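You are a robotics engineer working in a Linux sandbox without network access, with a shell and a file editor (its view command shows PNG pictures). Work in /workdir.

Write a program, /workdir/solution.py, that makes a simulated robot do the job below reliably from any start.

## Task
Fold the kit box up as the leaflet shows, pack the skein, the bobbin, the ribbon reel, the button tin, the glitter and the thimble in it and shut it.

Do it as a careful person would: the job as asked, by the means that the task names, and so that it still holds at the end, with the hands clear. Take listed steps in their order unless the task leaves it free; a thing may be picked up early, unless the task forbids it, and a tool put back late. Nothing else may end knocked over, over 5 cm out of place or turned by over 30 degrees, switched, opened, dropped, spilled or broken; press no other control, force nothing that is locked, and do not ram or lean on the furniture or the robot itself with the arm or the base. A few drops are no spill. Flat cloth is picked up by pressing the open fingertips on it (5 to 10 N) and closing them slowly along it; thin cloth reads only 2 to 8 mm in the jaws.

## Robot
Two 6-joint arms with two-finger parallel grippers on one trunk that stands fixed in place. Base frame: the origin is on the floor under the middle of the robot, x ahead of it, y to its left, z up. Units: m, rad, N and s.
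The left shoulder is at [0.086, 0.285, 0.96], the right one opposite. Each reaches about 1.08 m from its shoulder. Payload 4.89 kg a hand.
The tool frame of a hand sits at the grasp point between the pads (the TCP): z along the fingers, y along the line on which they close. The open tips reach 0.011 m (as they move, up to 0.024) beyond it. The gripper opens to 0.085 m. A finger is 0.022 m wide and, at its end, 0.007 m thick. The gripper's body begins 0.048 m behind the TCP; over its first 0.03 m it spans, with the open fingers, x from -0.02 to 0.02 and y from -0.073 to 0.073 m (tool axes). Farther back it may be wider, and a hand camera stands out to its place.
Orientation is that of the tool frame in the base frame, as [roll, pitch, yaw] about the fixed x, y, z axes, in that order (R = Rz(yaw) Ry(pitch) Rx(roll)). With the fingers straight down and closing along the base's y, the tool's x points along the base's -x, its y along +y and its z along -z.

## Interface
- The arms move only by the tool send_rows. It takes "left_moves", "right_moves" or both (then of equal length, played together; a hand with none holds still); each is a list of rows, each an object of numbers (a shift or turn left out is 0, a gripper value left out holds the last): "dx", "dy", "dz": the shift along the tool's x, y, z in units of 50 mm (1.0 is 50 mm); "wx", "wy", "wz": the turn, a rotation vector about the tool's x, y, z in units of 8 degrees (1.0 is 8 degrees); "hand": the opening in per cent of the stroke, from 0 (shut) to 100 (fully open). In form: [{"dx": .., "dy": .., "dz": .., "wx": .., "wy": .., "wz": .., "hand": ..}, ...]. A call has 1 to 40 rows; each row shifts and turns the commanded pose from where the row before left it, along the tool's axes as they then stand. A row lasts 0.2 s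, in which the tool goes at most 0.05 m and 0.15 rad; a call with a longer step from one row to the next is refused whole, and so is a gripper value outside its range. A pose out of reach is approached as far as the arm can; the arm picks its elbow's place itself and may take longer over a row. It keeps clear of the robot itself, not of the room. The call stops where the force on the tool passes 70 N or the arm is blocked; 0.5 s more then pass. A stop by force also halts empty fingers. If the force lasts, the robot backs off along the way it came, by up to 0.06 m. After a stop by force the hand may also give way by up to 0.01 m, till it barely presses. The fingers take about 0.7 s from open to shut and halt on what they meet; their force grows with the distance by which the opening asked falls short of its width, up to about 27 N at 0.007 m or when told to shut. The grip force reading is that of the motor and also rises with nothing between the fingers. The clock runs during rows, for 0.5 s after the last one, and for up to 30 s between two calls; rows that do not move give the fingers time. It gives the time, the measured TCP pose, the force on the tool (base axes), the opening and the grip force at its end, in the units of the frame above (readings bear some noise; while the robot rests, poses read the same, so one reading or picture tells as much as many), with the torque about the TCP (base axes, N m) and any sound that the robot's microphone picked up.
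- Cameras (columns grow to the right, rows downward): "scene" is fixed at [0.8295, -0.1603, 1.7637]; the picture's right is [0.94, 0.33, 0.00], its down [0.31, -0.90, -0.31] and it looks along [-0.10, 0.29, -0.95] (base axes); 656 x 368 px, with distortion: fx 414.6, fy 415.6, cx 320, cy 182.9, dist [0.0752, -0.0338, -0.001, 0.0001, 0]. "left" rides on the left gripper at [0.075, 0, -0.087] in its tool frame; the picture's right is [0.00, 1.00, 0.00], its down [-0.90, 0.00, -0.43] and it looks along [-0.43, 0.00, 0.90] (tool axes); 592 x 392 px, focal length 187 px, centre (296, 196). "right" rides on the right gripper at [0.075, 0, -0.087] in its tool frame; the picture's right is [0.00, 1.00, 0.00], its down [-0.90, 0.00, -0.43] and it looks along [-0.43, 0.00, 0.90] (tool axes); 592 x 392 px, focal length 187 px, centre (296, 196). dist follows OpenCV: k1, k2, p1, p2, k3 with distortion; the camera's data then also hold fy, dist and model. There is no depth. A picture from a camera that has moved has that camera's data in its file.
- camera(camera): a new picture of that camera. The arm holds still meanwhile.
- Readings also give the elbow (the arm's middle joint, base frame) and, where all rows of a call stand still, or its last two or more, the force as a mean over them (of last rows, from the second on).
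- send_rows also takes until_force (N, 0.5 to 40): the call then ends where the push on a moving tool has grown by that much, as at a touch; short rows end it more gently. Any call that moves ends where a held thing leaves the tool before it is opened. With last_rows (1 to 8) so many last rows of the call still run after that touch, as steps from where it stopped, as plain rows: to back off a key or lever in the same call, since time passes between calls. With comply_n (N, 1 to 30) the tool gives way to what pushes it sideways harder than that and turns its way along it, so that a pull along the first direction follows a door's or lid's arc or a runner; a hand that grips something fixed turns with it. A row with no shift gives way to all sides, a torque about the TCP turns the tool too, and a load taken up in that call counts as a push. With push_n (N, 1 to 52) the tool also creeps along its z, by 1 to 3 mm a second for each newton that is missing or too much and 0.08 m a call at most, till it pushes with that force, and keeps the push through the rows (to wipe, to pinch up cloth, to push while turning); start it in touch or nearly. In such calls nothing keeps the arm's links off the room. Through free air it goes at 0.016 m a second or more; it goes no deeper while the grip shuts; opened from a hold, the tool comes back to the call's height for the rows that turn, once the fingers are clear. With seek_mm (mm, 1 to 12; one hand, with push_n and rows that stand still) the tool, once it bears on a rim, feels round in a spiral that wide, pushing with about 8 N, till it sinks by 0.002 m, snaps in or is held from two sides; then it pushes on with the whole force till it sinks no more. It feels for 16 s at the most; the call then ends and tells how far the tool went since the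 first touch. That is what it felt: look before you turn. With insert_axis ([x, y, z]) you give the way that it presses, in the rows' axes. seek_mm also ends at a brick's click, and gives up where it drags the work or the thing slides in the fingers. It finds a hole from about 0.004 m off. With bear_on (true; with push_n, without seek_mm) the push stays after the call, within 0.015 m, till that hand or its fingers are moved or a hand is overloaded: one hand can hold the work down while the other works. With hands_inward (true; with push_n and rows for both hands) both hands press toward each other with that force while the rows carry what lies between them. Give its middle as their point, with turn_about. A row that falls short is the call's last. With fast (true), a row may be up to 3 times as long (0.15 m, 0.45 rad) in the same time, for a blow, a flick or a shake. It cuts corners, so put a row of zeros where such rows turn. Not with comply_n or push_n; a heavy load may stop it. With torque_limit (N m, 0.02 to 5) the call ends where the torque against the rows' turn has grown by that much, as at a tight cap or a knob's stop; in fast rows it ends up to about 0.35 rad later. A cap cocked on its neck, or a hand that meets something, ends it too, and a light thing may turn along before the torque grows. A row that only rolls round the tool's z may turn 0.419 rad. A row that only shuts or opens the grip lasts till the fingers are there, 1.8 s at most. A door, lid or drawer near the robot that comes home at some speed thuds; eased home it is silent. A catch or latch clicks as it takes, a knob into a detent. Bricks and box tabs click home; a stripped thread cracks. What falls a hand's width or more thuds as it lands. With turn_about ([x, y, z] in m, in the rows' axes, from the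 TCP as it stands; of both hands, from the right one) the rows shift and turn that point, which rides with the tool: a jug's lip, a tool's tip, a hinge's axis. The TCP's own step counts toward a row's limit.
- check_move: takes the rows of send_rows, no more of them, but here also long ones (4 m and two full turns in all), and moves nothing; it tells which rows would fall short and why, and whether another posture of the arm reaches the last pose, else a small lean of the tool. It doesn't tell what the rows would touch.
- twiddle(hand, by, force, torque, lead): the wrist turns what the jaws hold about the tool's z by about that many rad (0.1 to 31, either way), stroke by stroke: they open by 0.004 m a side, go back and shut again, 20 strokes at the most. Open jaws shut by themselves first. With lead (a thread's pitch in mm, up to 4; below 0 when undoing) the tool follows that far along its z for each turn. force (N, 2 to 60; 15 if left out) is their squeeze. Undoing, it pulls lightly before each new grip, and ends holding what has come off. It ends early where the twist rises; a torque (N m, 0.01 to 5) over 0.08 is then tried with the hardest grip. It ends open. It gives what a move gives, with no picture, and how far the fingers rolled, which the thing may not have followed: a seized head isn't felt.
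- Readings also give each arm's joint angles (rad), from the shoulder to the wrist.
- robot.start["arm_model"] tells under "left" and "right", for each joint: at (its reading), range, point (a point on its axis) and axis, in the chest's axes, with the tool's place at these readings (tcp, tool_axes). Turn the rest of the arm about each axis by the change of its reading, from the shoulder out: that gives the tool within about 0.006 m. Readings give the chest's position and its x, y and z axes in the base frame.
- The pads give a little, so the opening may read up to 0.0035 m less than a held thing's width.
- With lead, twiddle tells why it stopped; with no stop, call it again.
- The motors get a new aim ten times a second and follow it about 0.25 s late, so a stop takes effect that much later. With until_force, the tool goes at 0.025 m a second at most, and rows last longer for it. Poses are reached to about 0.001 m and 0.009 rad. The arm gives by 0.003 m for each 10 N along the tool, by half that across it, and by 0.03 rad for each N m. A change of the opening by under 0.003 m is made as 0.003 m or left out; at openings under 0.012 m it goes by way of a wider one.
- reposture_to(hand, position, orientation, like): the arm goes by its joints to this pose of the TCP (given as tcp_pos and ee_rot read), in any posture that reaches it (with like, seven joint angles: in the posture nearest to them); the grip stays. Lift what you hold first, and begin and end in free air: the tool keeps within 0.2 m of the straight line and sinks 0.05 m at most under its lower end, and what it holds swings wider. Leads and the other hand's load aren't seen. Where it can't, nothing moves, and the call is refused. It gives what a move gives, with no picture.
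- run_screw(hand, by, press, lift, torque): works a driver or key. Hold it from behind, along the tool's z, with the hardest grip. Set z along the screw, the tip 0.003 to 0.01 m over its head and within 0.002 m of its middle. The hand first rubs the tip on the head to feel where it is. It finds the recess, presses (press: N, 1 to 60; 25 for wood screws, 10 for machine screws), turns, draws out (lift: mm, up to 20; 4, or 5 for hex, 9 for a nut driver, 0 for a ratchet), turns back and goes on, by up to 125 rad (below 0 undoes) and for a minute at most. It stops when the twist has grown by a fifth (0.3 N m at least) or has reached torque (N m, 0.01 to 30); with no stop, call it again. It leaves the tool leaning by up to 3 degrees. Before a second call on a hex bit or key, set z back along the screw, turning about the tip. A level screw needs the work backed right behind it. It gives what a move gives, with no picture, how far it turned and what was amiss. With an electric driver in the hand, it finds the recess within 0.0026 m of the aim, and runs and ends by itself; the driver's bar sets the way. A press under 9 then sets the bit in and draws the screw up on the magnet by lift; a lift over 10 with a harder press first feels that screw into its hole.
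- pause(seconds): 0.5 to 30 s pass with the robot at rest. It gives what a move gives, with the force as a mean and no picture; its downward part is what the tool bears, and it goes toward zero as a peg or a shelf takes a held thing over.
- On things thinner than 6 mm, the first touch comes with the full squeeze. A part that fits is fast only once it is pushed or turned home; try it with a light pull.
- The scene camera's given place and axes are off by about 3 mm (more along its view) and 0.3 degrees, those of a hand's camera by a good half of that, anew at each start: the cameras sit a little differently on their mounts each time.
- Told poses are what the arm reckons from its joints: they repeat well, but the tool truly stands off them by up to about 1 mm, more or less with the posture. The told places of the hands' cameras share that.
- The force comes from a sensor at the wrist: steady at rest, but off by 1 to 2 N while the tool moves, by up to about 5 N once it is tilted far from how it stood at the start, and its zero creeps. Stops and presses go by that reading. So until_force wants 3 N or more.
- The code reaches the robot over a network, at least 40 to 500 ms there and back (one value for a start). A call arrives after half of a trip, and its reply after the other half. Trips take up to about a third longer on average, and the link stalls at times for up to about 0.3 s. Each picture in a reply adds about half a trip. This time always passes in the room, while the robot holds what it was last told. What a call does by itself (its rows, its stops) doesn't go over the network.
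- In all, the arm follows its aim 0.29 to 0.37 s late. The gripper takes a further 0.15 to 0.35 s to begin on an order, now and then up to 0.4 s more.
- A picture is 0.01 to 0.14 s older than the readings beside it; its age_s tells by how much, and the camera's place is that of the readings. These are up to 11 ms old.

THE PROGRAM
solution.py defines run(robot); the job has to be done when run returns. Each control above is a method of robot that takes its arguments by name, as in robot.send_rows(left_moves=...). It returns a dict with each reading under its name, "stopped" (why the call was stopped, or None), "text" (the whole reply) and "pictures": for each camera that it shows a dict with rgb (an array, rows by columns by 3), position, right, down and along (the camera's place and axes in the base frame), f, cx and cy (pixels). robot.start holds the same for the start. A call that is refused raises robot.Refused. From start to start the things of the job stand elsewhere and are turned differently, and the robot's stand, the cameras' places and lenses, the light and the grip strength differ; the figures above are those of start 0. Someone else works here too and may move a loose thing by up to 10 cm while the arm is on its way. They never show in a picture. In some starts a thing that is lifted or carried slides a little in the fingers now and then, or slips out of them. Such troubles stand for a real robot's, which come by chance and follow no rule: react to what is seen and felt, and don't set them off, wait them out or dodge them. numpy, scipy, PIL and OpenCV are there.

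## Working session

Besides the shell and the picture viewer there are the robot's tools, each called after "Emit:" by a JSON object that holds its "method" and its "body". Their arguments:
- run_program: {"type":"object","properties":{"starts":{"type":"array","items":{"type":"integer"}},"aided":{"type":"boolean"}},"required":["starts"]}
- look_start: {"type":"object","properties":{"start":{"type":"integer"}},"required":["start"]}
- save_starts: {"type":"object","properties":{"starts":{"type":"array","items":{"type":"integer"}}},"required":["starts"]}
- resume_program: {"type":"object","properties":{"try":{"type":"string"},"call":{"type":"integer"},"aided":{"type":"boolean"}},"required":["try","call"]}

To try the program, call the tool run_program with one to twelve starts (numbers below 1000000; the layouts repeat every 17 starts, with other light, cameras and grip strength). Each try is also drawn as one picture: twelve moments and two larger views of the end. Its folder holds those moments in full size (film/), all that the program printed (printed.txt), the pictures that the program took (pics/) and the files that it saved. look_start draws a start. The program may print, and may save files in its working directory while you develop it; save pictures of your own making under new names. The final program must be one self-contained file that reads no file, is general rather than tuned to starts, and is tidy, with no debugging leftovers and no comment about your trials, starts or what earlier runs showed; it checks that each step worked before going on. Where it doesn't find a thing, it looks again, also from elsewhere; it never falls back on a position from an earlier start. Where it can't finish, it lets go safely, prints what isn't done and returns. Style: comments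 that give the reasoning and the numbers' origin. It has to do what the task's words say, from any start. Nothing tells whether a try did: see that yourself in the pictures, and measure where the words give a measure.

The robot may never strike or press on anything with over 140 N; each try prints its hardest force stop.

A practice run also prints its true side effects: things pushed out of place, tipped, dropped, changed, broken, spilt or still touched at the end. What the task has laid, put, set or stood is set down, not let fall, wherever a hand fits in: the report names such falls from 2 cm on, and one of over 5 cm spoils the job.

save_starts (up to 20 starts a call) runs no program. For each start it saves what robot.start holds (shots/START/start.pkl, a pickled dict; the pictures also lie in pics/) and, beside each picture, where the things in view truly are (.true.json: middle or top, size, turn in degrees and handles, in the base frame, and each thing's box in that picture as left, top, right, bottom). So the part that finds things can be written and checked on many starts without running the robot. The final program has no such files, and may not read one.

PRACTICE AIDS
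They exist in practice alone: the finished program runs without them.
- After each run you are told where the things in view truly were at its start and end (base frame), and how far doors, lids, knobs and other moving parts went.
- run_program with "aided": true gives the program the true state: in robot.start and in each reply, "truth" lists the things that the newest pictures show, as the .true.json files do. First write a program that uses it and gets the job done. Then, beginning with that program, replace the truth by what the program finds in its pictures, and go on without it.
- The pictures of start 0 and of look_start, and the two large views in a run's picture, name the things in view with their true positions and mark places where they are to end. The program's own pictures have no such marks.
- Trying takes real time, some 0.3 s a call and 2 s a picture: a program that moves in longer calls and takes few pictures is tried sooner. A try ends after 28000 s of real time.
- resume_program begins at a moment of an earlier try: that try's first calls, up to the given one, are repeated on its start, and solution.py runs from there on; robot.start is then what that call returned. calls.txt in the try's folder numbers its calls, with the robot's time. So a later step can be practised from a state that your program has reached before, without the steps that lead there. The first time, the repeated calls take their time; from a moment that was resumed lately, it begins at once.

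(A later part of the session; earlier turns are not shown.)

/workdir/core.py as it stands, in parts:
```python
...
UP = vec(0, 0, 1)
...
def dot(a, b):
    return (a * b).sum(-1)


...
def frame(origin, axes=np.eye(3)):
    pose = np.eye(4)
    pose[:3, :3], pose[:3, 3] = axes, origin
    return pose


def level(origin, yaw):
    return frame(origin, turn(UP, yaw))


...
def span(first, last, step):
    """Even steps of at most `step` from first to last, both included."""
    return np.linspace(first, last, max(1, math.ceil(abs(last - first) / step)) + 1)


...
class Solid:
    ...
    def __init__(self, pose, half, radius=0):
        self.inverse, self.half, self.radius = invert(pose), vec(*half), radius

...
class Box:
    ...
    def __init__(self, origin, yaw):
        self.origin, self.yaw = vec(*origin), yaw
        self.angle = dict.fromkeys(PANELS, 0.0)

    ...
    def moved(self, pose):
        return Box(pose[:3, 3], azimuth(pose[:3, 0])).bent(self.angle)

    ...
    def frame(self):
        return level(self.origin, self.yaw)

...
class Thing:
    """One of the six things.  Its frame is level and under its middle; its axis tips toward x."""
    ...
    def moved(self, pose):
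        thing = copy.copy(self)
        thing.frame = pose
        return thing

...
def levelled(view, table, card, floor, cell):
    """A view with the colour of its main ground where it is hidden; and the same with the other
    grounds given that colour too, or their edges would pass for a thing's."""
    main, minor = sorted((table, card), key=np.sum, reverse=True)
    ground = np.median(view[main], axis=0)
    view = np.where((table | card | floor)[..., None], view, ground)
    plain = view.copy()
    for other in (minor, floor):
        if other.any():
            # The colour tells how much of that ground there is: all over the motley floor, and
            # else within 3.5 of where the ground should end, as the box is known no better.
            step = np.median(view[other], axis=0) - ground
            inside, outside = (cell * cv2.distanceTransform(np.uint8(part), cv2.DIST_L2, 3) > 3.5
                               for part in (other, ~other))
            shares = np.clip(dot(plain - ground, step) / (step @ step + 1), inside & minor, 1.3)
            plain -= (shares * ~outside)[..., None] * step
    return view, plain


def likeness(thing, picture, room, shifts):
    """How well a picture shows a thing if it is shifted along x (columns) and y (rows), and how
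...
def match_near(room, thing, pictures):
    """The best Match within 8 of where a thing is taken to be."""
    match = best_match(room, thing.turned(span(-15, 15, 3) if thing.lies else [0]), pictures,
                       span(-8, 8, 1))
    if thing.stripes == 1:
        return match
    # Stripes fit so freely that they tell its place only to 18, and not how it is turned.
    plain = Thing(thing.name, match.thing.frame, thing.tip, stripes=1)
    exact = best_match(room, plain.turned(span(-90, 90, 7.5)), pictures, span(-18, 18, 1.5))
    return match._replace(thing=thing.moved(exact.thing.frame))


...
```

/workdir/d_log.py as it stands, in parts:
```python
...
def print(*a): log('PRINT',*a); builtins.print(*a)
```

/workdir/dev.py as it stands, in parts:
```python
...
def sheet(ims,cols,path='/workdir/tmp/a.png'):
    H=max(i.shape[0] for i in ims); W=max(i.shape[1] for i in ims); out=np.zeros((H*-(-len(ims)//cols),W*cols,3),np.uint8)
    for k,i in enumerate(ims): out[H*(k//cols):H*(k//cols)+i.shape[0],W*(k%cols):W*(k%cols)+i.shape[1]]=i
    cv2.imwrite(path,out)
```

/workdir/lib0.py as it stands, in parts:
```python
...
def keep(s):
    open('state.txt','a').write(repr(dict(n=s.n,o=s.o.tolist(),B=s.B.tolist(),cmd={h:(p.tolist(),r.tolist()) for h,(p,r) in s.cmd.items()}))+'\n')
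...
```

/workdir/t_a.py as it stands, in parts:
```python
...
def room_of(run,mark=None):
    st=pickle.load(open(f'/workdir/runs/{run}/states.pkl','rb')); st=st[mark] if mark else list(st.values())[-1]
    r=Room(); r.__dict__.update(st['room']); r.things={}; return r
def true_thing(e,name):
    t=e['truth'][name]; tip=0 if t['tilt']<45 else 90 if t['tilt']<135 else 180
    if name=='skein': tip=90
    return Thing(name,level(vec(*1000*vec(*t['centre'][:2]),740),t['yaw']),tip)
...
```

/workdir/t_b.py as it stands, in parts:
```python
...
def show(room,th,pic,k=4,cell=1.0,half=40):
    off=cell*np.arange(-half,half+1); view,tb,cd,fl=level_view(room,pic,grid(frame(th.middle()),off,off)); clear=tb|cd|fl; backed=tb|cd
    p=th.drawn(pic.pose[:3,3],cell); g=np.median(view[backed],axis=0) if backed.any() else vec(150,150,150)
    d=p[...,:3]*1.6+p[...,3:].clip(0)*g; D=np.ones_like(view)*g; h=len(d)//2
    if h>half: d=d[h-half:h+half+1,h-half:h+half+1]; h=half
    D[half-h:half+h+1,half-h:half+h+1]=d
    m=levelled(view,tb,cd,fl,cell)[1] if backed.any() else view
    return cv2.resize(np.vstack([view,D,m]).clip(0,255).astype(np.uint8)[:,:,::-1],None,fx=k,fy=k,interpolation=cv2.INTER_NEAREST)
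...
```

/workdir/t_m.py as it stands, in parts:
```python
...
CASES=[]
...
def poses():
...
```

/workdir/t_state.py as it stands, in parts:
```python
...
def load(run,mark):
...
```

```bash
cd /workdir; grep -n "=====\|PRINT\|TRUE\|found\|PLAN\|plan" runs/088_start74/log.txt | cut -c1-220 | head -120; cat src/m_job.py
```

```text
4:    TRUE skein [620. 182. 759.] inbox [-0.9 29.  19.2] yaw 89.0 tilt 0
5:    TRUE bobbin [671. 187. 756.] inbox [49.9 35.5 16.2] yaw -68.0 tilt 0
6:    TRUE ribbon reel [613.  99. 752.] inbox [ -5.4 -54.2  12.2] yaw 148.0 tilt 0
7:    TRUE button tin [717. 101. 761.] inbox [ 98.5 -49.   21.2] yaw 88.0 tilt 90
8:    TRUE glitter [968. 151. 752.] inbox [347.9   8.6  12.2] yaw -113.0 tilt 0
9:    TRUE thimble [864. 171. 751.] inbox [243.3  25.4  11.2] yaw 88.0 tilt 0
41:    found button tin [717.7 101.2] tip 90 yaw 177 inbox [ 99.2 -48.8]  err 1
42:===== skein call 321
43:===== bobbin call 321
44:===== ribbon reel call 321
75:    found button tin [724.4 139.2] tip 90 yaw -10 inbox [104.8 -10.6]  err 39
92:PRINT The button tin gave trouble: a finger met something on the way down
101:    TRUE button tin [715. 110. 761.] inbox [ 96.2 -40.1  21.2] yaw 92.0 tilt 90
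118:    found button tin [716.3 102. ] tip 90 yaw -2 inbox [ 97.8 -48. ]  err 8
140:    found button tin [715.3  68.5] tip 90 yaw -0 inbox [ 97.8 -81.6]  err 41
178:    found button tin [717.6 104.5] tip 90 yaw 177 inbox [ 99.  -45.5]  err 6
193:    found button tin [719.6 111. ] tip 90 yaw 170 inbox [100.8 -38.9]  err 5
194:PRINT The button tin gave trouble: things do not stay put
222:    found button tin [724.8 209.9] tip 90 yaw 0 inbox [103.  60.]  err 100
254:    found button tin [715.7 106. ] tip 90 yaw -7 inbox [ 97.  -44.1]  err 4
282:    found button tin [722.1 146.8] tip 90 yaw -9 inbox [102.2  -3.1]  err 37
294:    found button tin [725.6 140.3] tip 90 yaw 20 inbox [105.9  -9.5]  err 32
318:PRINT The button tin gave trouble: the left jaws hold nothing
328:    found button tin [724.1 147.8] tip 90 yaw 0 inbox [104.2  -2.1]  err 39
358:    found button tin [717.8 108.6] tip 90 yaw -174 inbox [ 99.1 -41.4]  err 3
374:    found button tin [719.8 111.1] tip 90 yaw 170 inbox [101.  -38.8]  err 5
415:    found button tin [717.8 105.6] tip 90 yaw -164 inbox [ 99.2 -44.4]  err 5
432:    found button tin [725.8 103.6] tip 90 yaw -114 inbox [107.2 -46.1]  err 13
443:PRINT The button tin gave trouble: things do not stay put
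463:    found button tin [720.1 147.3] tip 90 yaw -15 inbox [100.2  -2.7]  err 38
503:    found button tin [723.2  78.8] tip 90 yaw -75 inbox [105.4 -71.1]  err 32
562:    found button tin [713.7  68.3] tip 90 yaw -2 inbox [ 96.2 -81.9]  err 42
571:PRINT The button tin gave trouble: things do not stay put
578:    found button tin [725.2  78.8] tip 90 yaw -74 inbox [107.4 -71. ]  err 33
614:    found button tin [713.8  69.5] tip 90 yaw -0 inbox [ 96.3 -80.6]  err 41
657:    found button tin [715.3  72. ] tip 90 yaw -2 inbox [ 97.7 -78.1]  err 38
695:    found button tin [721.3 148.1] tip 90 yaw 177 inbox [101.4  -1.8]  err 39
709:    found button tin [725.3 150.6] tip 90 yaw 172 inbox [105.3   0.8]  err 42
717:PRINT The button tin gave trouble: a finger met something on the way down
724:    TRUE skein [616. 184. 759.] inbox [-5.  30.9 19.2] yaw 89.0 tilt 0
725:    TRUE bobbin [667. 188. 756.] inbox [45.9 36.4 16.2] yaw -68.0 tilt 0
726:    TRUE ribbon reel [609. 100. 752.] inbox [ -9.4 -53.3  12.2] yaw 148.0 tilt 0
757:    found button tin [717.9 107.5] tip 90 yaw 180 inbox [ 99.2 -42.5]  err 4
772:    found button tin [719.9 111. ] tip 90 yaw 170 inbox [101.1 -39. ]  err 5
793:    found button tin [727.4 132. ] tip 90 yaw 65 inbox [108.  -17.8]  err 25
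819:    found button tin [724.6  79.1] tip 90 yaw -87 inbox [106.7 -70.7]  err 32
851:    found button tin [720.8 151.1] tip 90 yaw -172 inbox [100.8   1.2]  err 42
867:    found button tin [723.8 145.6] tip 90 yaw -179 inbox [104.   -4.3]  err 37
868:PRINT The button tin gave trouble: things do not stay put
875:    found button tin [724.8 145.1] tip 90 yaw 176 inbox [105.   -4.7]  err 36
922:    found button tin [724.3 146.1] tip 90 yaw 177 inbox [104.4  -3.7]  err 37
930:PRINT The button tin gave trouble: a finger met something on the way down
955:    found button tin [720.7 149.6] tip 90 yaw 176 inbox [100.8  -0.3]  err 40
966:    found button tin [726.2 150.1] tip 90 yaw 178 inbox [106.2   0.4]  err 42
983:PRINT The button tin gave trouble: the right jaws hold nothing
990:    TRUE skein [608. 186. 759.] inbox [-13.   32.6  19.2] yaw 89.0 tilt 0
991:    TRUE bobbin [660. 191. 756.] inbox [38.8 39.2 16.2] yaw -68.0 tilt 0
992:    TRUE ribbon reel [602. 103. 752.] inbox [-16.5 -50.5  12.2] yaw 149.0 tilt 0
993:    TRUE button tin [706. 121. 761.] inbox [ 86.9 -29.4  21.2] yaw 89.0 tilt 90
1034:    found button tin [716.4 109.4] tip 90 yaw -159 inbox [ 97.6 -40.7]  err 16
# ---------------------------------------------------------------------------------------------
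# The job
# ---------------------------------------------------------------------------------------------

def retreat(job, height=125):
    """Let go of the card, and draw both hands back along their fingers, which takes them apart."""
    hands = job.hands
    for side in sorted(OTHER, key=lambda side: -hands.pose[side][2, 3]):
        try:
            if 1.5 < hands.width(side) < 12:
                hands.grip(side, 30)
            rise = job.room.top + height - carry(hands.pose[side], TIP)[2]
            back = -hands.pose[side][:3, 2]
            if rise > 0:
                first = shifted(hands.pose[side], min(rise, 70) * back / max(back[2], 0.7))
                hands.go(side, first, shifted(first, max(rise - 70, 0) * UP), step=15)
        except Trouble as trouble:
            print(f'Could not lift the {side} hand: {trouble}')


def prepare(job, plan, *wanted):
    """Plan a step and bring the hands to its start; again if anything proves to be elsewhere.  The
    step is about the `wanted` thing, or else about the box."""
    def places():
        return [job.box.frame, *(job.room.things[name].frame for name in SIZES)]

    for _ in range(5):
        way, planned = plan(), places()
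        if way is None:
            raise NoWay('the arms have no way to do it')
        job.begin(way)
        pictures = [job.picture(side) for side in (way.arguments[:1] if wanted else OTHER)]
        if not wanted:
            look(job, pictures=pictures)
        check_things(job, pictures, wanted)
        far, angles = np.transpose(list(map(apart, planned, places())))
        if far.max() < 6 and angles[0] < 2 and angles.max() < 7:
            way.stand.follow(job.box.frame @ invert(planned[0]))
            job.begin(way)
            return way
    raise Trouble('things do not stay put')


def play(job, way):
    """Do a planned fold, with the other hand pinning the box."""
    hands, stand, pinning = job.hands, way.stand, OTHER[way.arguments[0]]
    hands.go(pinning, shifted(stand.pose, 6 * UP))
    # Leaning fingers give as much again as the arm does.
    hands.nudge(pinning, -(6 + 1.25 * stand.force / hands.STIFFNESS) * UP, step=9)
    hands.press(pinning, -UP, stand.force, 8)
    way.script(job, *way.arguments)
    hands.go(pinning, shifted(stand.pose, 4 * UP), stand.above, step=20)
    if way.sequel:
        way.sequel(job, *way.arguments)


def fold(job, name):
    """Make a fold and see that it has taken; if not, again, harder and further."""
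    plan, angles, least = FOLDS[name]
    for job.failures in range(5):
        try:
            if plan(job, name) is None:
                make_room(job, [name])
            play(job, prepare(job, lambda: plan(job, name)))
            job.box.angle.update(angles)
        except Trouble as trouble:
            print(f'The {name} gave trouble: {trouble}')
            retreat(job)
        look(job, list(least))
        short = max(angle - job.box.angle[panel] for panel, angle in least.items())
        if short <= 0:
            job.failures = 0
            if name == 'front wall':
                job.box.angle.update(angles)    # it stands only when locked, and all is square then
            return
        print(f'The {name} is {short:.0f} degrees short')
    raise Trouble(f'the {name} could not be folded')


def make_room(job, names):
    """Slide the box to where these folds can be done, unless they can be done where it is."""
    way = best_move(job, names)
    if way is not None:
        goal = way.arguments[1]
        way = prepare(job, lambda: plan_drag(job, goal))
        drag(job, *way.arguments)
        look(job)


def recover(job):
    """After trouble with a thing: unless the hand still carries it, open and raise the hand."""
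    if job.load is None:
        return
    hands, (side, thing, grasp) = job.hands, job.load
    hands.wait(1)
    under = hands.pose[side] @ invert(grasp)
    if hands.holds(side) and under[2, 3] > job.room.top + 8:
        return
    hands.grip(side, max(hands.opening[side], thing.width + 8))
    job.load = None
    job.room.things[thing.name] = thing.moved(level(vec(*under[:2, 3], job.room.top),
                                                    azimuth(under[:3, 0])))
    hands.nudge(side, max(job.room.top + 75 - carry(hands.pose[side], TIP)[2], 1) * UP, step=15)


def pack(job, name):
    """Put a thing in the box, unless it is there, and see that it lies there."""
    for _ in range(10):
        if job.load is None and is_packed(job, job.room.things[name]):
            return
        try:
            if job.load is None:
                way = prepare(job, lambda: plan_pack(job, name), name)
                if way.script is slide:
                    slide(job, *way.arguments)
                    find(job, name)
                    continue
                take(job, *way.arguments[:3])
            # The box is loose too: it is looked at before the way to it, and from right over it.
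            if not glance(job):
                look(job)
            way, planned = plan_pack(job, name), job.box.frame
            job.begin(way)
            side, goal = way.arguments
            bring(job, goal)
            glance(job, [side])
            if max(apart(planned, job.box.frame)) > 8:
                raise Trouble('the box has been moved')
            put(job, goal)
        except Trouble as trouble:
            print(f'The {name} gave trouble: {trouble}')
            recover(job)
        if job.load is None:
            find(job, name)
    # If it cannot be got away from a wall, it is in the box all the same.
    if job.load or not is_packed(job, job.room.things[name], 20):
        raise Trouble(f'the {name} could not be packed')


def count_contents(job):
    """See all six in the box at once, and pack again what is not."""
    for _ in range(3):
        pictures = job.views(job.box.origin, 250)
        look(job, pictures=pictures)
        check_things(job, pictures, SIZES)
        strays = [name for name in SIZES if not is_packed(job, job.room.things[name], 20)]
        if not strays:
            return
        for name in strays:
            pack(job, name)
    raise Trouble('things do not stay in the box')


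def shut(job):
    """Shut the lid, and see that it stays shut."""
    for _ in range(4):
        went_home = True
        try:
            make_room(job, ['lid'])
            play(job, prepare(job, lambda: plan_shut(job, 'lid')))
        except Trouble as trouble:
            print(f'The lid gave trouble: {trouble}')
            went_home = False
        retreat(job, 250)       # over a lid that springs up again
        look_at_lid(job)
        gap = 180 - job.box.angle['back wall'] - job.box.angle['lid']
        if went_home and gap < 6 and job.box.angle['back wall'] > 80:
            return
        print(f'The lid stands {gap:.0f} degrees open')
        if gap > 60:
            count_contents(job)
            for name in SIZES:
                pack(job, name)     # something may be in its way
    raise Trouble('the lid could not be shut')


def let_go(job):
    """Set down what a hand holds, on a free place or else right there, and lift the hands."""
    try:
        way = job.load and plan_deliver(job, places_on_table)
        if way:
            job.begin(way)
            deliver(job, *way.arguments)
        elif job.load:
            side, thing, grasp = job.load
            height = (job.hands.pose[side] @ invert(grasp))[2, 3] - job.room.top
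            job.hands.nudge(side, -height * UP, step=5, until_force=4)
            job.hands.grip(side, thing.width + 8)
    except Trouble as trouble:
        print(f'Could not set it down: {trouble}')
    retreat(job, 200)


def steps():
    """The job in order: what each step is for, and its function and arguments."""
    yield 'find the blank and the six things', lambda job: find_all(job, survey(job)), ()
    # The blank can be slid only by a side that stands, and has to be done with before the lid.
    first, *walls = STAGES[0][0]
    for names in ([first], walls, STAGES[1][0]):
        if names != [first]:
            yield f'make room for the {names[0]}', make_room, [names]
        for name in names:
            yield f'fold the {name}', fold, [name]
    for name in SIZES:
        yield f'pack the {name}', pack, [name]
    yield 'count the contents', count_contents, ()
    yield 'shut the lid', shut, ()


def run(robot):
    job, to_do = Job(robot), list(steps())
    try:
        while to_do:
            _, step, arguments = to_do[0]
            step(job, *arguments)
            del to_do[0]
        print('The box is folded, packed and shut.')
    except Exception as trouble:    # whatever it is, the hands have to end clear
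        print(f'Stopped: {trouble}.')
        print('Not done: ' + ', '.join(purpose for purpose, *_ in to_do) + '.')
        let_go(job)
```

```bash
cd /workdir && cat recs.py t_b.py t_d.py d_log.py | head -230
```

```text
from dev import *
import re
def load(run):
    """list of dicts with pic, box (belief), truth"""
    run=glob.glob(f'/workdir/runs/{run}*')[0]; rec=pickle.load(open(run+'/rec.pkl','rb'))
    files=sorted(f[:-4] for f in glob.glob(run+'/pics/*.png') if '/000_' not in f)
    js=[json.load(open(f+'.json')) if __import__('os').path.exists(f+'.json') else None for f in files]
    out=[]; k=0
    for r in rec:
        cam,s=list(r['pictures'].items())[0]
        while k<len(files) and not (files[k].endswith(cam) and (cam=='scene' or np.allclose(js[k]['position'],s['position'],atol=2e-4))): k+=1
        if k>=len(files): break
        s=dict(s,rgb=cv2.imread(files[k]+'.png')[:,:,::-1].copy()); k+=1
        b=None
        if r['box']: b=Box(*r['box'][:2]); b.angle=dict(r['box'][2])
        tt=r.get('truth') or []; tt=tt.get('things',tt) if isinstance(tt,dict) else tt
        out.append(dict(n=r['n'],pic=Picture(s,cam,arms_of(r),copy.deepcopy(r['mounts'])),box=b,truth={t['name']:t for t in tt},file=files[k-1],r=r))
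    return out
TNAME={'right side':'left side','left side':'right side','right front ear':'left front ear','left front ear':'right front ear','right back ear':'left back ear','left back ear':'right back ear','right wing':'left lid wing','left wing':'right lid wing','flap':'lid flap'}
def true_box(e):
    b=e['box'].bent({}); t=e['truth']['kit box']; b.origin[:2]=1000*vec(*t['centre'][:2]); b.yaw=t['yaw']-90
    for n in PANELS:
        t=e['truth'].get('kit box '+TNAME.get(n,n))
        if t and 'now' in t: b.angle[n]=t['now']
    return b
from t_a import *
def show(room,th,pic,k=4,cell=1.0,half=40):
    off=cell*np.arange(-half,half+1); view,tb,cd,fl=level_view(room,pic,grid(frame(th.middle()),off,off)); clear=tb|cd|fl; backed=tb|cd
    p=th.drawn(pic.pose[:3,3],cell); g=np.median(view[backed],axis=0) if backed.any() else vec(150,150,150)
    d=p[...,:3]*1.6+p[...,3:].clip(0)*g; D=np.ones_like(view)*g; h=len(d)//2
    if h>half: d=d[h-half:h+half+1,h-half:h+half+1]; h=half
    D[half-h:half+h+1,half-h:half+h+1]=d
    m=levelled(view,tb,cd,fl,cell)[1] if backed.any() else view
    return cv2.resize(np.vstack([view,D,m]).clip(0,255).astype(np.uint8)[:,:,::-1],None,fx=k,fy=k,interpolation=cv2.INTER_NEAREST)
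if __name__=='__main__':
    E=recs.load('074_start62'); room=Room(); room.box=E[8]['box']; pics=[e['pic'] for e in E[:9]]
    room.table=find_table(pics,room.box); room.leaflet=level(vec(618,640,740),0); ims=[]
    far=copy.copy(room); far.inside=lambda p: 100+0*p[...,0]
    for e in E[5:15]:
        th=true_thing(e,'button tin'); m=match_near(room,th,[e['pic']]); m2=match_near(far,th,[e['pic']])
        print(e['n'],'%.2f/%.2f'%m[1:],'%.2f/%.2f'%m2[1:]); ims.append(show(room,th,e['pic'],2))
    E=recs.load('074_start52'); room=room_of('074_start52')
    for e in [e for e in E if e['n']>=334][:7]:
        room.box=e['box']; th=true_thing(e,'button tin'); th=th.moved(th.frame@level(0*UP,90)); m=match_near(room,th,[e['pic']])
        print(e['n'],'%.2f/%.2f'%m[1:]); ims.append(show(room,th,e['pic'],2))
    sheet(ims,10)
# bench of true odd landings (single views) for variants of likeness
from t_b import *
import core,inspect,os
if not os.path.exists('tmp/odd2.pkl'):
    D=pickle.load(open('tmp/odd.pkl','rb')); out=[]
    for key,room,es in D:
        if len(es)>2 and key[1]!='skein': out.append((key,room,es[:5]))
    E=recs.load('084_start74'); room=room_of('084_start74')
    out.append((('084_74','button tin',326),room,[e for e in E if e['n'] in (333,335,337)]+[e for e in E if e['n']>340 and 'button tin' in e['truth']]))
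    for k,r,es in out:
        for e in es: e.pop('r',None)
    pickle.dump(out,open('tmp/odd2.pkl','wb'))
D=pickle.load(open('tmp/odd2.pkl','rb'))
def odd():
    for key,room,es in D:
        room.things={}; out=[]
        for e in es:
            if key[1] not in e['truth']: continue
            room.box=e['box']; th=true_thing(e,key[1])
            ths=[th.moved(th.frame@level(0*UP,a)) for a in ((90,-90) if th.tip==90 and key[1]!='thimble' and key[1]!='bobbin' else range(0,360,30) if th.tip==90 else (0,))]
            m=max((match_near(room,t,[e['pic']]) for t in ths),key=lambda m:m.likeness)
            if m.views>0.3: out.append('%.2f/%.1f'%m[1:])
        print('  ',key[:3],th.tip,'in' if is_in(room,th) else 'out',' '.join(out))
def is_in(room,th): return abs(carry(invert(room.box.frame),th.middle())[:2]).max()<86
if __name__=='__main__': odd()


# ---- development harness (not part of the final program) ----
import pickle,traceback,base64,builtins,time
np.set_printoptions(suppress=True,precision=1,linewidth=200)
REC=[]; NCALL=[0]; JOB=[None]; STATES={}; TRUTH={}
def log(*a):
    with open('log.txt','a') as f: builtins.print(*a,file=f)
_call=RealHands.call
def _logged(self,control,**kw):
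    r=_call(self,control,**kw); NCALL[0]+=1
    if control=='camera':
        tt=r.get('truth') or []; tt=tt.get('things',tt) if isinstance(tt,dict) else tt
        TRUTH.clear(); TRUTH.update({t['name']:t for t in tt})
        REC.append(dict({k:v for k,v in {**self.reply,**r}.items() if k not in('arm_model','pictures')},n=NCALL[0],box=box_state(self.room.box),mounts=copy.deepcopy(JOB[0].mounts),
            pictures={c:{k:v for k,v in s.items() if k!='rgb'} for c,s in r['pictures'].items()}))
        log(NCALL[0],'  pic',kw['camera'],true_line(self.room.box))
    else:
        ex=[l[:170] for l in r['text'].split('\n') if l and not l.startswith(('left','right','chest','time_s')) and 'as much as was asked' not in l and 'stops so far' not in l]
        out=[]
        for s in OTHER:
            if s+'_moves' in kw or norm(self.force(s))>3:
                p=carry(self.measured(s),TIP); f=self.force(s); b=self.room.box
                if b is not None: p=carry(invert(b.frame),p); f=f@b.frame[:3,:3]
                out.append(f"{s[0].upper() if s+'_moves' in kw else s[0]}{p.round(1)} F{f.round(0)} w{self.width(s):.1f}"+(f" g{r[s+'_grip_force']:.0f}" if self.width(s)>1.5 and r[s+'_grip_force']>1 else ''))
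        log(NCALL[0],'t%.0f'%r['time_s'],' '.join(out),('STOP '+str(r['stopped'])[:75]) if r['stopped'] else '',ex or '')
    return r
RealHands.call=_logged
def box_state(b): return None if b is None else (b.origin.copy(),b.yaw,dict(b.angle))
TNAME={'right side':'left side','left side':'right side','right front ear':'left front ear','left front ear':'right front ear','right back ear':'left back ear','left back ear':'right back ear','right wing':'left lid wing','left wing':'right lid wing','flap':'lid flap'}
def short(n): return ''.join(w[0] for w in n.split()) if ' ' in n else n
def true_line(b):
    if not TRUTH or b is None: return ''
    out=[]
    if 'kit box' in TRUTH:
        t=TRUTH['kit box']; out.append(f"true@{carry(invert(b.frame),1000*vec(*t['centre']))[:2]} {wrap(t['yaw']-90-b.yaw):.1f} tilt{t['tilt']}")
    for n in PANELS:
        t=TRUTH.get('kit box '+TNAME.get(n,n))
        if t and 'now' in t and abs(t['now'])>1: out.append(f"{short(n)}={t['now']:.0f}")
    for n in SIZES:
        t=TRUTH.get(n)
        if t and (n not in LAST or norm(vec(*t['centre'])-LAST[n]['centre'])>0.004 or t['tilt']!=LAST[n]['tilt']):
            LAST[n]=t; log('    TRUE',n,1000*vec(*t['centre']),'inbox',carry(invert(b.frame),1000*vec(*t['centre'])),'yaw',t['yaw'],'tilt',t['tilt'])
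    return ' '.join(out)
LAST={}
def mark(name):
    j=JOB[0]; log('=====',name,'call',NCALL[0])
    st={k:v for k,v in j.__dict__.items() if k not in('hands','room','load')}
    room=dict(j.room.__dict__); room['box']=box_state(j.room.box); room['things']={n:dict(t.__dict__) for n,t in j.room.things.items()}
    STATES[name]=dict(n=NCALL[0],job=copy.deepcopy(st),room=copy.deepcopy(room),pose=dict(j.hands.pose),opening=dict(j.hands.opening),zero=dict(j.hands.zero))
    pickle.dump(STATES,open('states.pkl','wb')); pickle.dump(REC,open('rec.pkl','wb'))
def restore(robot,sts):
    extra='left_tcp_pos' not in robot.start
    class R:
        Refused=robot.Refused
        start=robot.pause(seconds=0.5) if extra else robot.start
        def __getattr__(s,k): return getattr(robot,k)
    j=Job(R()); st=min(sts,key=lambda st:sum(sum(apart(st['pose'][s],j.hands.pose[s])) for s in OTHER)); JOB[0]=j; j.__dict__.update(st['job']); j.room.__dict__.update(st['room']); NCALL[0]=st['n']+extra
    o,y,a=st['room']['box']; j.room.box=Box(o,y); j.room.box.angle=a
    j.room.things={}
    for n,d in st['room']['things'].items(): t=Thing.__new__(Thing); t.__dict__.update(d); t.lies=0<t.tip<180; j.room.things[n]=t
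    j.hands.pose,j.hands.opening,j.hands.zero=st['pose'],st['opening'],st['zero']
    return j
def guarded(f):
    def run(robot):
        try: f(robot)
        except Exception:
            log(traceback.format_exc()); builtins.print(traceback.format_exc()[-500:])
        pickle.dump(REC,open('rec.pkl','wb'))
    return run

NAMES=list(SIZES)
def est_line(b):
    return f"est@{b.origin.round(1)} {b.yaw:.1f} "+' '.join(f"{short(n)}={a:.0f}" for n,a in b.angle.items() if abs(a)>1)
_locate=locate
def locate(box,pictures,changed=()):
    b,sure=_locate(box,pictures,changed)
    log('    locate',len(pictures),'%.1f'%sure,[f'{x:.0f}/{y}' for x,y in [edge_tally(b,pictures,n) for n in [PANELS,*([n] for n in changed)]]],est_line(b),'|',true_line(b))
    return b,sure
_begin=Job.begin
def begin(self,way):
    log('    begin %.1f'%way.cost,way.script.__name__,[a if not isinstance(a,np.ndarray) else '' for a in way.arguments],'least %.0f'%way.trial.least,(carry(invert(self.box.frame),carry(way.stand.pose,TIP)).round(),(way.stand.pose[:3,2]@self.box.frame[:3,:3]).round(2).tolist()) if way.stand and way.stand.force else '')
    _begin(self,way)
Job.begin=begin
def true_things(job):
    for n in NAMES:
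        if n in TRUTH: job.room.things[n]=Thing(n,level(vec(*1000*vec(*TRUTH[n]['centre'][:2]),job.room.top),TRUTH[n]['yaw'] if n=='skein' else 0))

_follow=RealHands.follow
def follow(self,side,poses,opening):
    n=NCALL[0]; _follow(self,side,poses,opening)
    if NCALL[0]>n:
        m=self.measured(side); b=self.pose[side]
        log('    off',side[0],(m[:3,3]-b[:3,3]).round(1),Rotation.from_matrix(m[:3,:3]@b[:3,:3].T).as_rotvec(degrees=True).round(1))
RealHands.follow=follow
def snap(job,*cams):
    for c in cams or ('scene',): job.picture(c)

def print(*a): log('PRINT',*a); builtins.print(*a)
```

```bash
cd /workdir && export OMP_NUM_THREADS=1 OPENBLAS_NUM_THREADS=1 && cat t_a.py | head -40; cat > t_n.py <<'EOF'
from t_b import *
import core
room=room_of('084_start74'); E=recs.load('088_start74'); room.things={}
print(len(E))
ims=[]; keep=[]
for e in E:
    if 'button tin' not in e['truth']: continue
    room.box=e['box']; th=true_thing(e,'button tin'); th=th.moved(th.frame@level(0*UP,90))
    w=likeness(th,e['pic'],room,span(-1,1,1))[1]
    if np.max(w)>0.7: keep.append(e)
print(len(keep),[e['n'] for e in keep])
for e in keep: e.pop('r')
pickle.dump((room,keep[:60]),open('tmp/tin88.pkl','wb'))
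for e in keep[:60:4]:
    room.box=e['box']; th=true_thing(e,'button tin'); th=th.moved(th.frame@level(0*UP,90))
    ims.append(show(room,th,e['pic'],2,half=65))
sheet(ims,8)
EOF
python t_n.py; grep -n "def sheet" -A8 t_a.py dev.py | head -20
```

```text
from dev import *
import recs,sys
def room_of(run,mark=None):
    st=pickle.load(open(f'/workdir/runs/{run}/states.pkl','rb')); st=st[mark] if mark else list(st.values())[-1]
    r=Room(); r.__dict__.update(st['room']); r.things={}; return r
def true_thing(e,name):
    t=e['truth'][name]; tip=0 if t['tilt']<45 else 90 if t['tilt']<135 else 180
    if name=='skein': tip=90
    return Thing(name,level(vec(*1000*vec(*t['centre'][:2]),740),t['yaw']),tip)
if __name__=='__main__':
    E=recs.load('074_start62'); room=Room(); room.box=E[8]['box']; pics=[e['pic'] for e in E[:9]]
    room.table=find_table(pics,room.box); room.leaflet=level(vec(618,640,740),0); print(room.table[:3,3],azimuth(room.table[:3,0]))
    for e in E[:16]:
        if 'button tin' not in e['truth']: continue
        th=true_thing(e,'button tin'); m=match_near(room,th,[e['pic']])
        print(e['n'],'%.2f/%.2f'%m[1:],m.thing.frame[:2,3]-th.frame[:2,3],room.inside(th.middle()))
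    E=recs.load('074_start52'); room=room_of('074_start52')
    for e in [e for e in E if e['n']>=334][:7]:
        room.box=e['box']; th=true_thing(e,'button tin')
        m=match_far(room,'button tin',[e['pic']],th.middle(),50,[90])
        print(e['n'],'%.2f/%.2f'%m[1:],m.thing.frame[:2,3]-th.frame[:2,3],azimuth(m.thing.frame[:3,0]),e['truth']['button tin'])
122
0 []
dev.py:21:def sheet(ims,cols,path='/workdir/tmp/a.png'):
dev.py-22-    H=max(i.shape[0] for i in ims); W=max(i.shape[1] for i in ims); out=np.zeros((H*-(-len(ims)//cols),W*cols,3),np.uint8)
dev.py-23-    for k,i in enumerate(ims): out[H*(k//cols):H*(k//cols)+i.shape[0],W*(k%cols):W*(k%cols)+i.shape[1]]=i
dev.py-24-    cv2.imwrite(path,out)Traceback (most recent call last):
  File "/workdir/t_n.py", line 17, in <module>
    sheet(ims,8)
    ~~~~~^^^^^^^
  File "/workdir/dev.py", line 22, in sheet
    H=max(i.shape[0] for i in ims); W=max(i.shape[1] for i in ims); out=np.zeros((H*-(-len(ims)//cols),W*cols,3),np.uint8)
ValueError: max() iterable argument is empty
```

```bash
cd /workdir && export OMP_NUM_THREADS=1 OPENBLAS_NUM_THREADS=1 && cat > t_n.py <<'EOF'
from t_b import *
import core
room=room_of('084_start74'); E=recs.load('088_start74'); room.things={}
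print(len(E),[(e['n'],len(e['truth']),'button tin' in e['truth']) for e in E[:12]])
ims=[]; keep=[]; last=None
for e in E:
    if 'button tin' in e['truth']: last=e['truth']['button tin']
    if last is None: continue
    e['truth']['button tin']=last
    room.box=e['box']; th=true_thing(e,'button tin'); th=th.moved(th.frame@level(0*UP,90))
    w=np.max(likeness(th,e['pic'],room,span(-1,1,1))[1]); print(e['n'],'%.2f'%w,end='; ')
    if w>0.3: keep.append(e)
print(len(keep),[e['n'] for e in keep])
for e in keep: e.pop('r')
pickle.dump((room,keep[:60]),open('tmp/tin88.pkl','wb'))
for e in keep[:60:4]:
    room.box=e['box']; th=true_thing(e,'button tin'); th=th.moved(th.frame@level(0*UP,90))
    ims.append(show(room,th,e['pic'],2,half=65))
sheet(ims,8)
EOF
python t_n.py
```

```text
122 [(314, 16, True), (315, 16, True), (317, 16, True), (319, 16, True), (321, 16, True), (324, 16, True), (326, 16, True), (329, 16, True), (332, 16, True), (335, 16, True), (343, 16, True), (345, 16, True)]
314 0.00; 315 0.00; 317 0.00; 319 0.60; 321 0.36; 324 0.45; 326 0.35; 329 0.33; 332 0.22; 335 0.47; 343 0.00; 345 0.19; 347 0.24; 349 0.31; 351 0.00; 353 0.39; 355 0.06; 357 0.11; 359 0.07; 361 0.20; 363 0.43; 365 0.07; 367 0.37; 369 0.04; 374 0.00; 377 0.00; 380 0.00; 383 0.04; 385 0.32; 387 0.19; 389 0.00; 391 0.04; 394 0.00; 397 0.00; 400 0.00; 402 0.16; 404 0.18; 421 0.15; 424 0.00; 426 0.00; 428 0.31; 430 0.17; 432 0.29; 434 0.33; 436 0.10; 439 0.03; 442 0.00; 445 0.00; 447 0.29; 449 0.26; 451 0.39; 453 0.16; 455 0.04; 457 0.18; 459 0.07; 461 0.00; 464 0.00; 466 0.00; 470 0.20; 472 0.38; 474 0.05; 476 0.00; 478 0.00; 480 0.20; 482 0.05; 484 0.02; 486 0.07; 488 0.08; 490 0.39; 492 0.10; 498 0.28; 500 0.19; 502 0.39; 504 0.08; 506 0.13; 508 0.07; 510 0.05; 512 0.24; 514 0.23; 516 0.09; 518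 0.14; 520 0.07; 522 0.04; 524 0.05; 526 0.00; 528 0.00; 537 0.00; 539 0.31; 541 0.20; 543 0.24; 545 0.41; 547 0.34; 549 0.10; 551 0.03; 553 0.00; 555 0.02; 557 0.20; 559 0.43; 561 0.05; 563 0.07; 565 0.18; 569 0.00; 571 0.23; 573 0.02; 575 0.02; 577 0.00; 579 0.00; 581 0.19; 583 0.27; 585 0.00; 587 0.01; 596 0.00; 599 0.18; 601 0.05; 603 0.00; 605 0.00; 623 0.00; 628 0.00; 630 0.00; 632 0.00; 634 0.00; 636 0.00; 21 [319, 321, 324, 326, 329, 335, 349, 353, 363, 367, 385, 428, 434, 451, 472, 490, 502, 539, 545, 547, 559]
```

View /workdir/tmp/a.png

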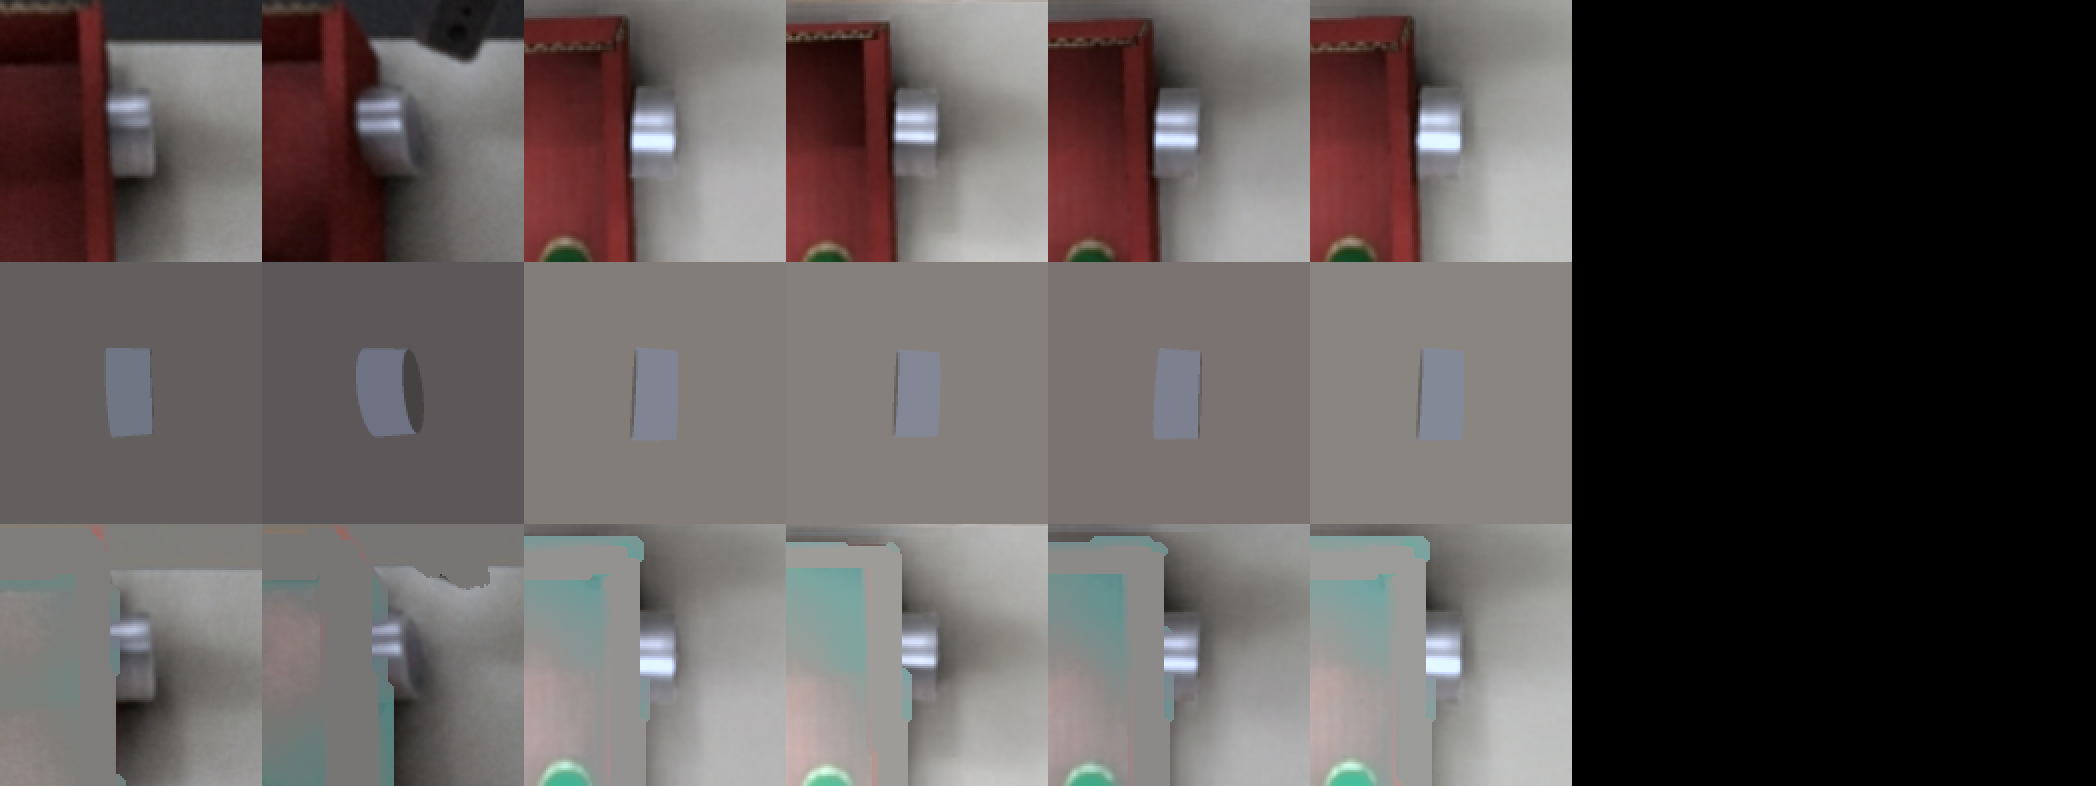

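```bash
cd /workdir && export OMP_NUM_THREADS=1 OPENBLAS_NUM_THREADS=1 && cat t_bench.py; cat tmp/base1.txt | head -60; cat > t_o.py <<'EOF'
from t_m import *
import sys
room8,E8=pickle.load(open('tmp/tin88.pkl','rb'))
CASES+=[(room8,E8[i:i+3]) for i in range(0,21,3)]
LV=inspect.getsource(core.levelled); MN=inspect.getsource(core.match_near)
def setup(w,low,stripes,refine):
    s=LV.replace("shares = np.clip(dot(plain - ground, step) / (step @ step + 1), inside & minor, 1.3)",
     f"tint = step - {1-w*w} * (step @ ground) / (ground @ ground) * ground; shares = np.clip(dot(plain - ground, tint) / (step @ tint + 1), {low} * (inside & minor), 1.3)")
    assert s!=LV; exec(s,core.__dict__)
    exec(MN.replace("if thing.stripes == 1:",f"if thing.stripes == 1 or {not refine}:"),core.__dict__)
    core.Thing.__init__.__defaults__=(stripes,)
if __name__=='__main__':
    for a in eval(sys.argv[1]):
        setup(*a); print(a,poses(),flush=True)
EOF
time python t_o.py "[(1,1,7,0),(0.2,1,7,0),(0.2,1,1,0),(0.2,0.5,1,0),(0.2,0.5,7,1)]"
```

```text
from t_d import *
import sys
def up():
    U=pickle.load(open('tmp/up.pkl','rb'))
    for n in SIZES:
        o=[]
        for k in (0,1):
            v=[]
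            for r,nn,kk,room,e in U:
                if (nn,kk)==(n,k):
                    room.box=e['box']; room.things={}; m=match_near(room,true_thing(e,n),[e['pic']])
                    if m.views>0.8: v.append(m.likeness)
            o.append(str(np.percentile(v,(0,10,50,90))))
        print('  ',n,*o,flush=True)
def sixteen():
    r=[]; room5=room_of('084_start74')
    for e in recs.load('085_start74'):
        room5.box=e['box']; th=true_thing(e,'button tin'); th=th.moved(th.frame@level(0*UP,90))
        m=max((match_near(room5,th.moved(th.frame@level(0*UP,a)),[e['pic']]) for a in (0,180)),key=lambda m:m.likeness); r.append('%.2f'%m.likeness)
    print(' '.join(r))
def false(names=SIZES):
    # the surroundings of the box in the last looks of some runs, with all true things ruled out
    for name in names:
        out=[]; ims=[]
        for run in ('084_start70','084_start73','084_start74','084_start75','084_start77','084_start78','084_start79','084_start81'):
            sts=pickle.load(open(f'runs/{run}/states.pkl','rb')); room=room_of(run); n=sts['pack the ribbon reel']['n']
            if run not in CACHE: CACHE[run]=[e for e in recs.load(run) if e['n']<=n and e['pic'].camera!='scene'][-9:]
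            es=CACHE[run]; tr={}
            for e in es: tr.update({k:true_thing(e,k) for k in SIZES if k in e['truth']})
            room.things={'x'+k:t for k,t in tr.items()}; e=es[-1]; room.box=e['box']
            m=match_far(room,name,[e['pic']],room.box.origin,150); out.append('%.2f(%d)'%(m.likeness,m.thing.tip))
            if m.likeness>0.35: ims.append(show(room,m.thing,e['pic'],2,1.0,44))
        print(name,*out,flush=True); IMS.extend(ims)
    if IMS: sheet(IMS,10,'tmp/f1.png')
CACHE={}; IMS=[]
if __name__=='__main__':
    for f in sys.argv[1:]: globals()[f]()
   skein [0.71 0.74 0.82 0.87] [0.78 0.79 0.83 0.85]
   bobbin [0.6  0.68 0.83 0.88] [0.23 0.47 0.82 0.89]
   ribbon reel [0.24 0.39 0.62 0.74] [0.73 0.81 0.87 0.9 ]
   button tin [0.77 0.81 0.89 0.91] [0.83 0.86 0.91 0.93]
   glitter [0.68 0.73 0.79 0.83] [0.75 0.81 0.87 0.93]
   thimble [0.15 0.42 0.59 0.72] [0.75 0.78 0.84 0.89]
0.59 0.66 0.65 0.24 0.10 0.32 0.66 0.64 0.55 0.61 0.66 0.26 0.08 0.29 0.69 0.59
   ('078_start63', 'bobbin', 9) 90 out 0.79/1.0 0.84/1.0 0.79/1.0 0.69/1.0
   ('078_start63', 'bobbin', 9) 90 in 0.73/1.0 0.78/1.0 0.80/1.0 0.77/1.0 0.80/1.0
   ('078_start63', 'button tin', 18) 180 out 0.89/1.0 0.33/1.0 0.59/1.0 0.86/1.0 0.24/1.0
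   ('078_start64', 'ribbon reel', 18) 180 out 0.72/1.0 0.73/1.0 0.75/1.0 0.69/1.0 0.72/1.0
   ('078_start64', 'ribbon reel', 18) 180 in 0.90/1.0 0.88/1.0 0.70/1.0 0.77/1.0
   ('078_start64', 'ribbon reel', 18) 180 in 0.87/1.0 0.88/1.0 0.88/1.0 0.89/1.0 0.90/1.0
   ('078_start64', 'thimble', 9) 90 in 0.71/1.0 0.76/1.0 0.60/1.0 0.64/1.0 0.68/1.0
   ('078_start65', 'glitter', 9) 90 in 0.64/1.0 0.59/1.0 0.62/1.0 0.41/1.0 0.59/1.0
   ('078_start65', 'thimble', 9) 90 out 0.62/1.0 0.66/1.0 0.69/1.0 0.58/1.0 0.60/1.0
   ('078_start65', 'thimble', 9) 90 in 0.79/1.0 0.81/1.0 0.80/1.0
   ('078_start66', 'ribbon reel', 9) 90 in 0.67/1.0 0.68/1.0 0.68/1.0 0.65/1.0 0.39/1.0
   ('078_start66', 'button tin', 9) 90 out 0.78/1.0 0.75/1.0 0.83/1.0 0.78/1.0 0.84/1.0
   ('078_start66', 'button tin', 9) 90 in 0.76/1.0 0.75/1.0 0.84/1.0 0.87/1.0 0.81/1.0
   ('078_start66', 'glitter', 9) 90 in 0.43/1.0 0.37/1.0 0.45/1.0 0.36/1.0 0.16/0.5
   ('078_start68', 'glitter', 9) 90 in 0.62/1.0 0.58/1.0 0.61/1.0 0.54/1.0 0.57/1.0
   ('078_start69', 'thimble', 9) 90 in 0.79/1.0 0.77/1.0 0.78/1.0 0.77/1.0 0.76/1.0
   ('074_start52', 'button tin', 9) 90 in 0.85/1.0 0.80/1.0 0.86/1.0 0.85/1.0 0.58/0.9
   ('084_74', 'button tin', 326) 90 out 0.74/1.0 0.39/0.8 0.28/0.6 0.38/0.6
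(1, 1, 7, 0) 0.76(8,-2,2) 0.80(9,-0,5) 0.75(-5,1,-4) 0.81(-2,0,-1) 0.80(-4,0,-6) 0.84(-0,-0,0) 0.74(5,-1,-1) 0.66(-13,-2,-4) 0.64(-17,-1,2) 0.70(-7,-16,83) 0.70(-5,-1,-13) 0.67(-12,-0,-1) 0.52(16,-1,-4) 0.71(-8,-8,-89) 0.67(-8,-2,-2) 0.70(-14,-1,-2) 0.00(-48,47,-17) 0.73(-6,-13,-89)
(0.2, 1, 7, 0) 0.76(8,-2,2) 0.80(9,-0,5) 0.75(-5,1,-4) 0.81(-2,0,-1) 0.80(-4,0,-6) 0.84(-0,-0,0) 0.74(-13,-0,-1) 0.67(-13,-2,-4) 0.64(-17,-2,2) 0.70(-7,-16,83) 0.70(-5,-1,-13) 0.65(5,-1,2) 0.65(-1,-12,-82) 0.72(-10,-5,79) 0.68(-2,-2,-2) 0.70(-14,-1,-2) 0.71(-14,-2,4) 0.73(-6,-13,-89)
(0.2, 1, 1, 0) 0.35(-0,-1,2) 0.33(1,-1,5) 0.58(-4,1,-7) 0.57(-2,-1,-1) 0.47(-0,-0,-3) 0.53(1,-0,3) 0.34(-2,-1,-1) 0.41(40,-6,-4) 0.10(41,-1,-4) 0.35(0,-4,-7) 0.41(-0,-1,-1) 0.32(1,-1,2) 0.17(40,-8,-10) 0.29(2,-2,-2) 0.08(-29,38,7) 0.05(-40,40,-2) 0.00(-51,47,-17) 0.00(-51,47,-17)
(0.2, 0.5, 1, 0) 0.35(-0,-1,2) 0.33(1,-1,5) 0.58(-4,1,-7) 0.57(-2,-1,-1) 0.47(-0,-0,-3) 0.53(1,-0,3) 0.34(-2,-1,-1) 0.41(40,-6,-4) 0.10(41,-1,-4) 0.35(0,-4,-7) 0.41(-0,-1,-1) 0.32(1,-1,2) 0.17(40,-8,-10) 0.29(2,-2,-2) 0.03(-42,37,7) 0.04(-41,40,-2) 0.28(-0,-1,4) 0.00(-48,47,-17)
(0.2, 0.5, 7, 1) 0.76(-0,-1,2) 0.80(1,-1,5) 0.75(-4,1,-4) 0.81(-2,0,-1) 0.80(2,-0,2) 0.84(-0,-0,0) 0.74(-3,-1,-1) 0.67(-1,-4,-12) 0.64(-5,-1,-6) 0.70(0,-2,-15) 0.70(-1,-1,-6) 0.65(1,-1,2) 0.65(-1,-2,0) 0.72(1,-2,-11) 0.68(-1,-0,6) 0.70(-2,-0,13) 0.71(-2,-2,-4) 0.73(-1,0,-7)
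real	1m41.220s
user	1m30.370s
sys	0m10.779s
```

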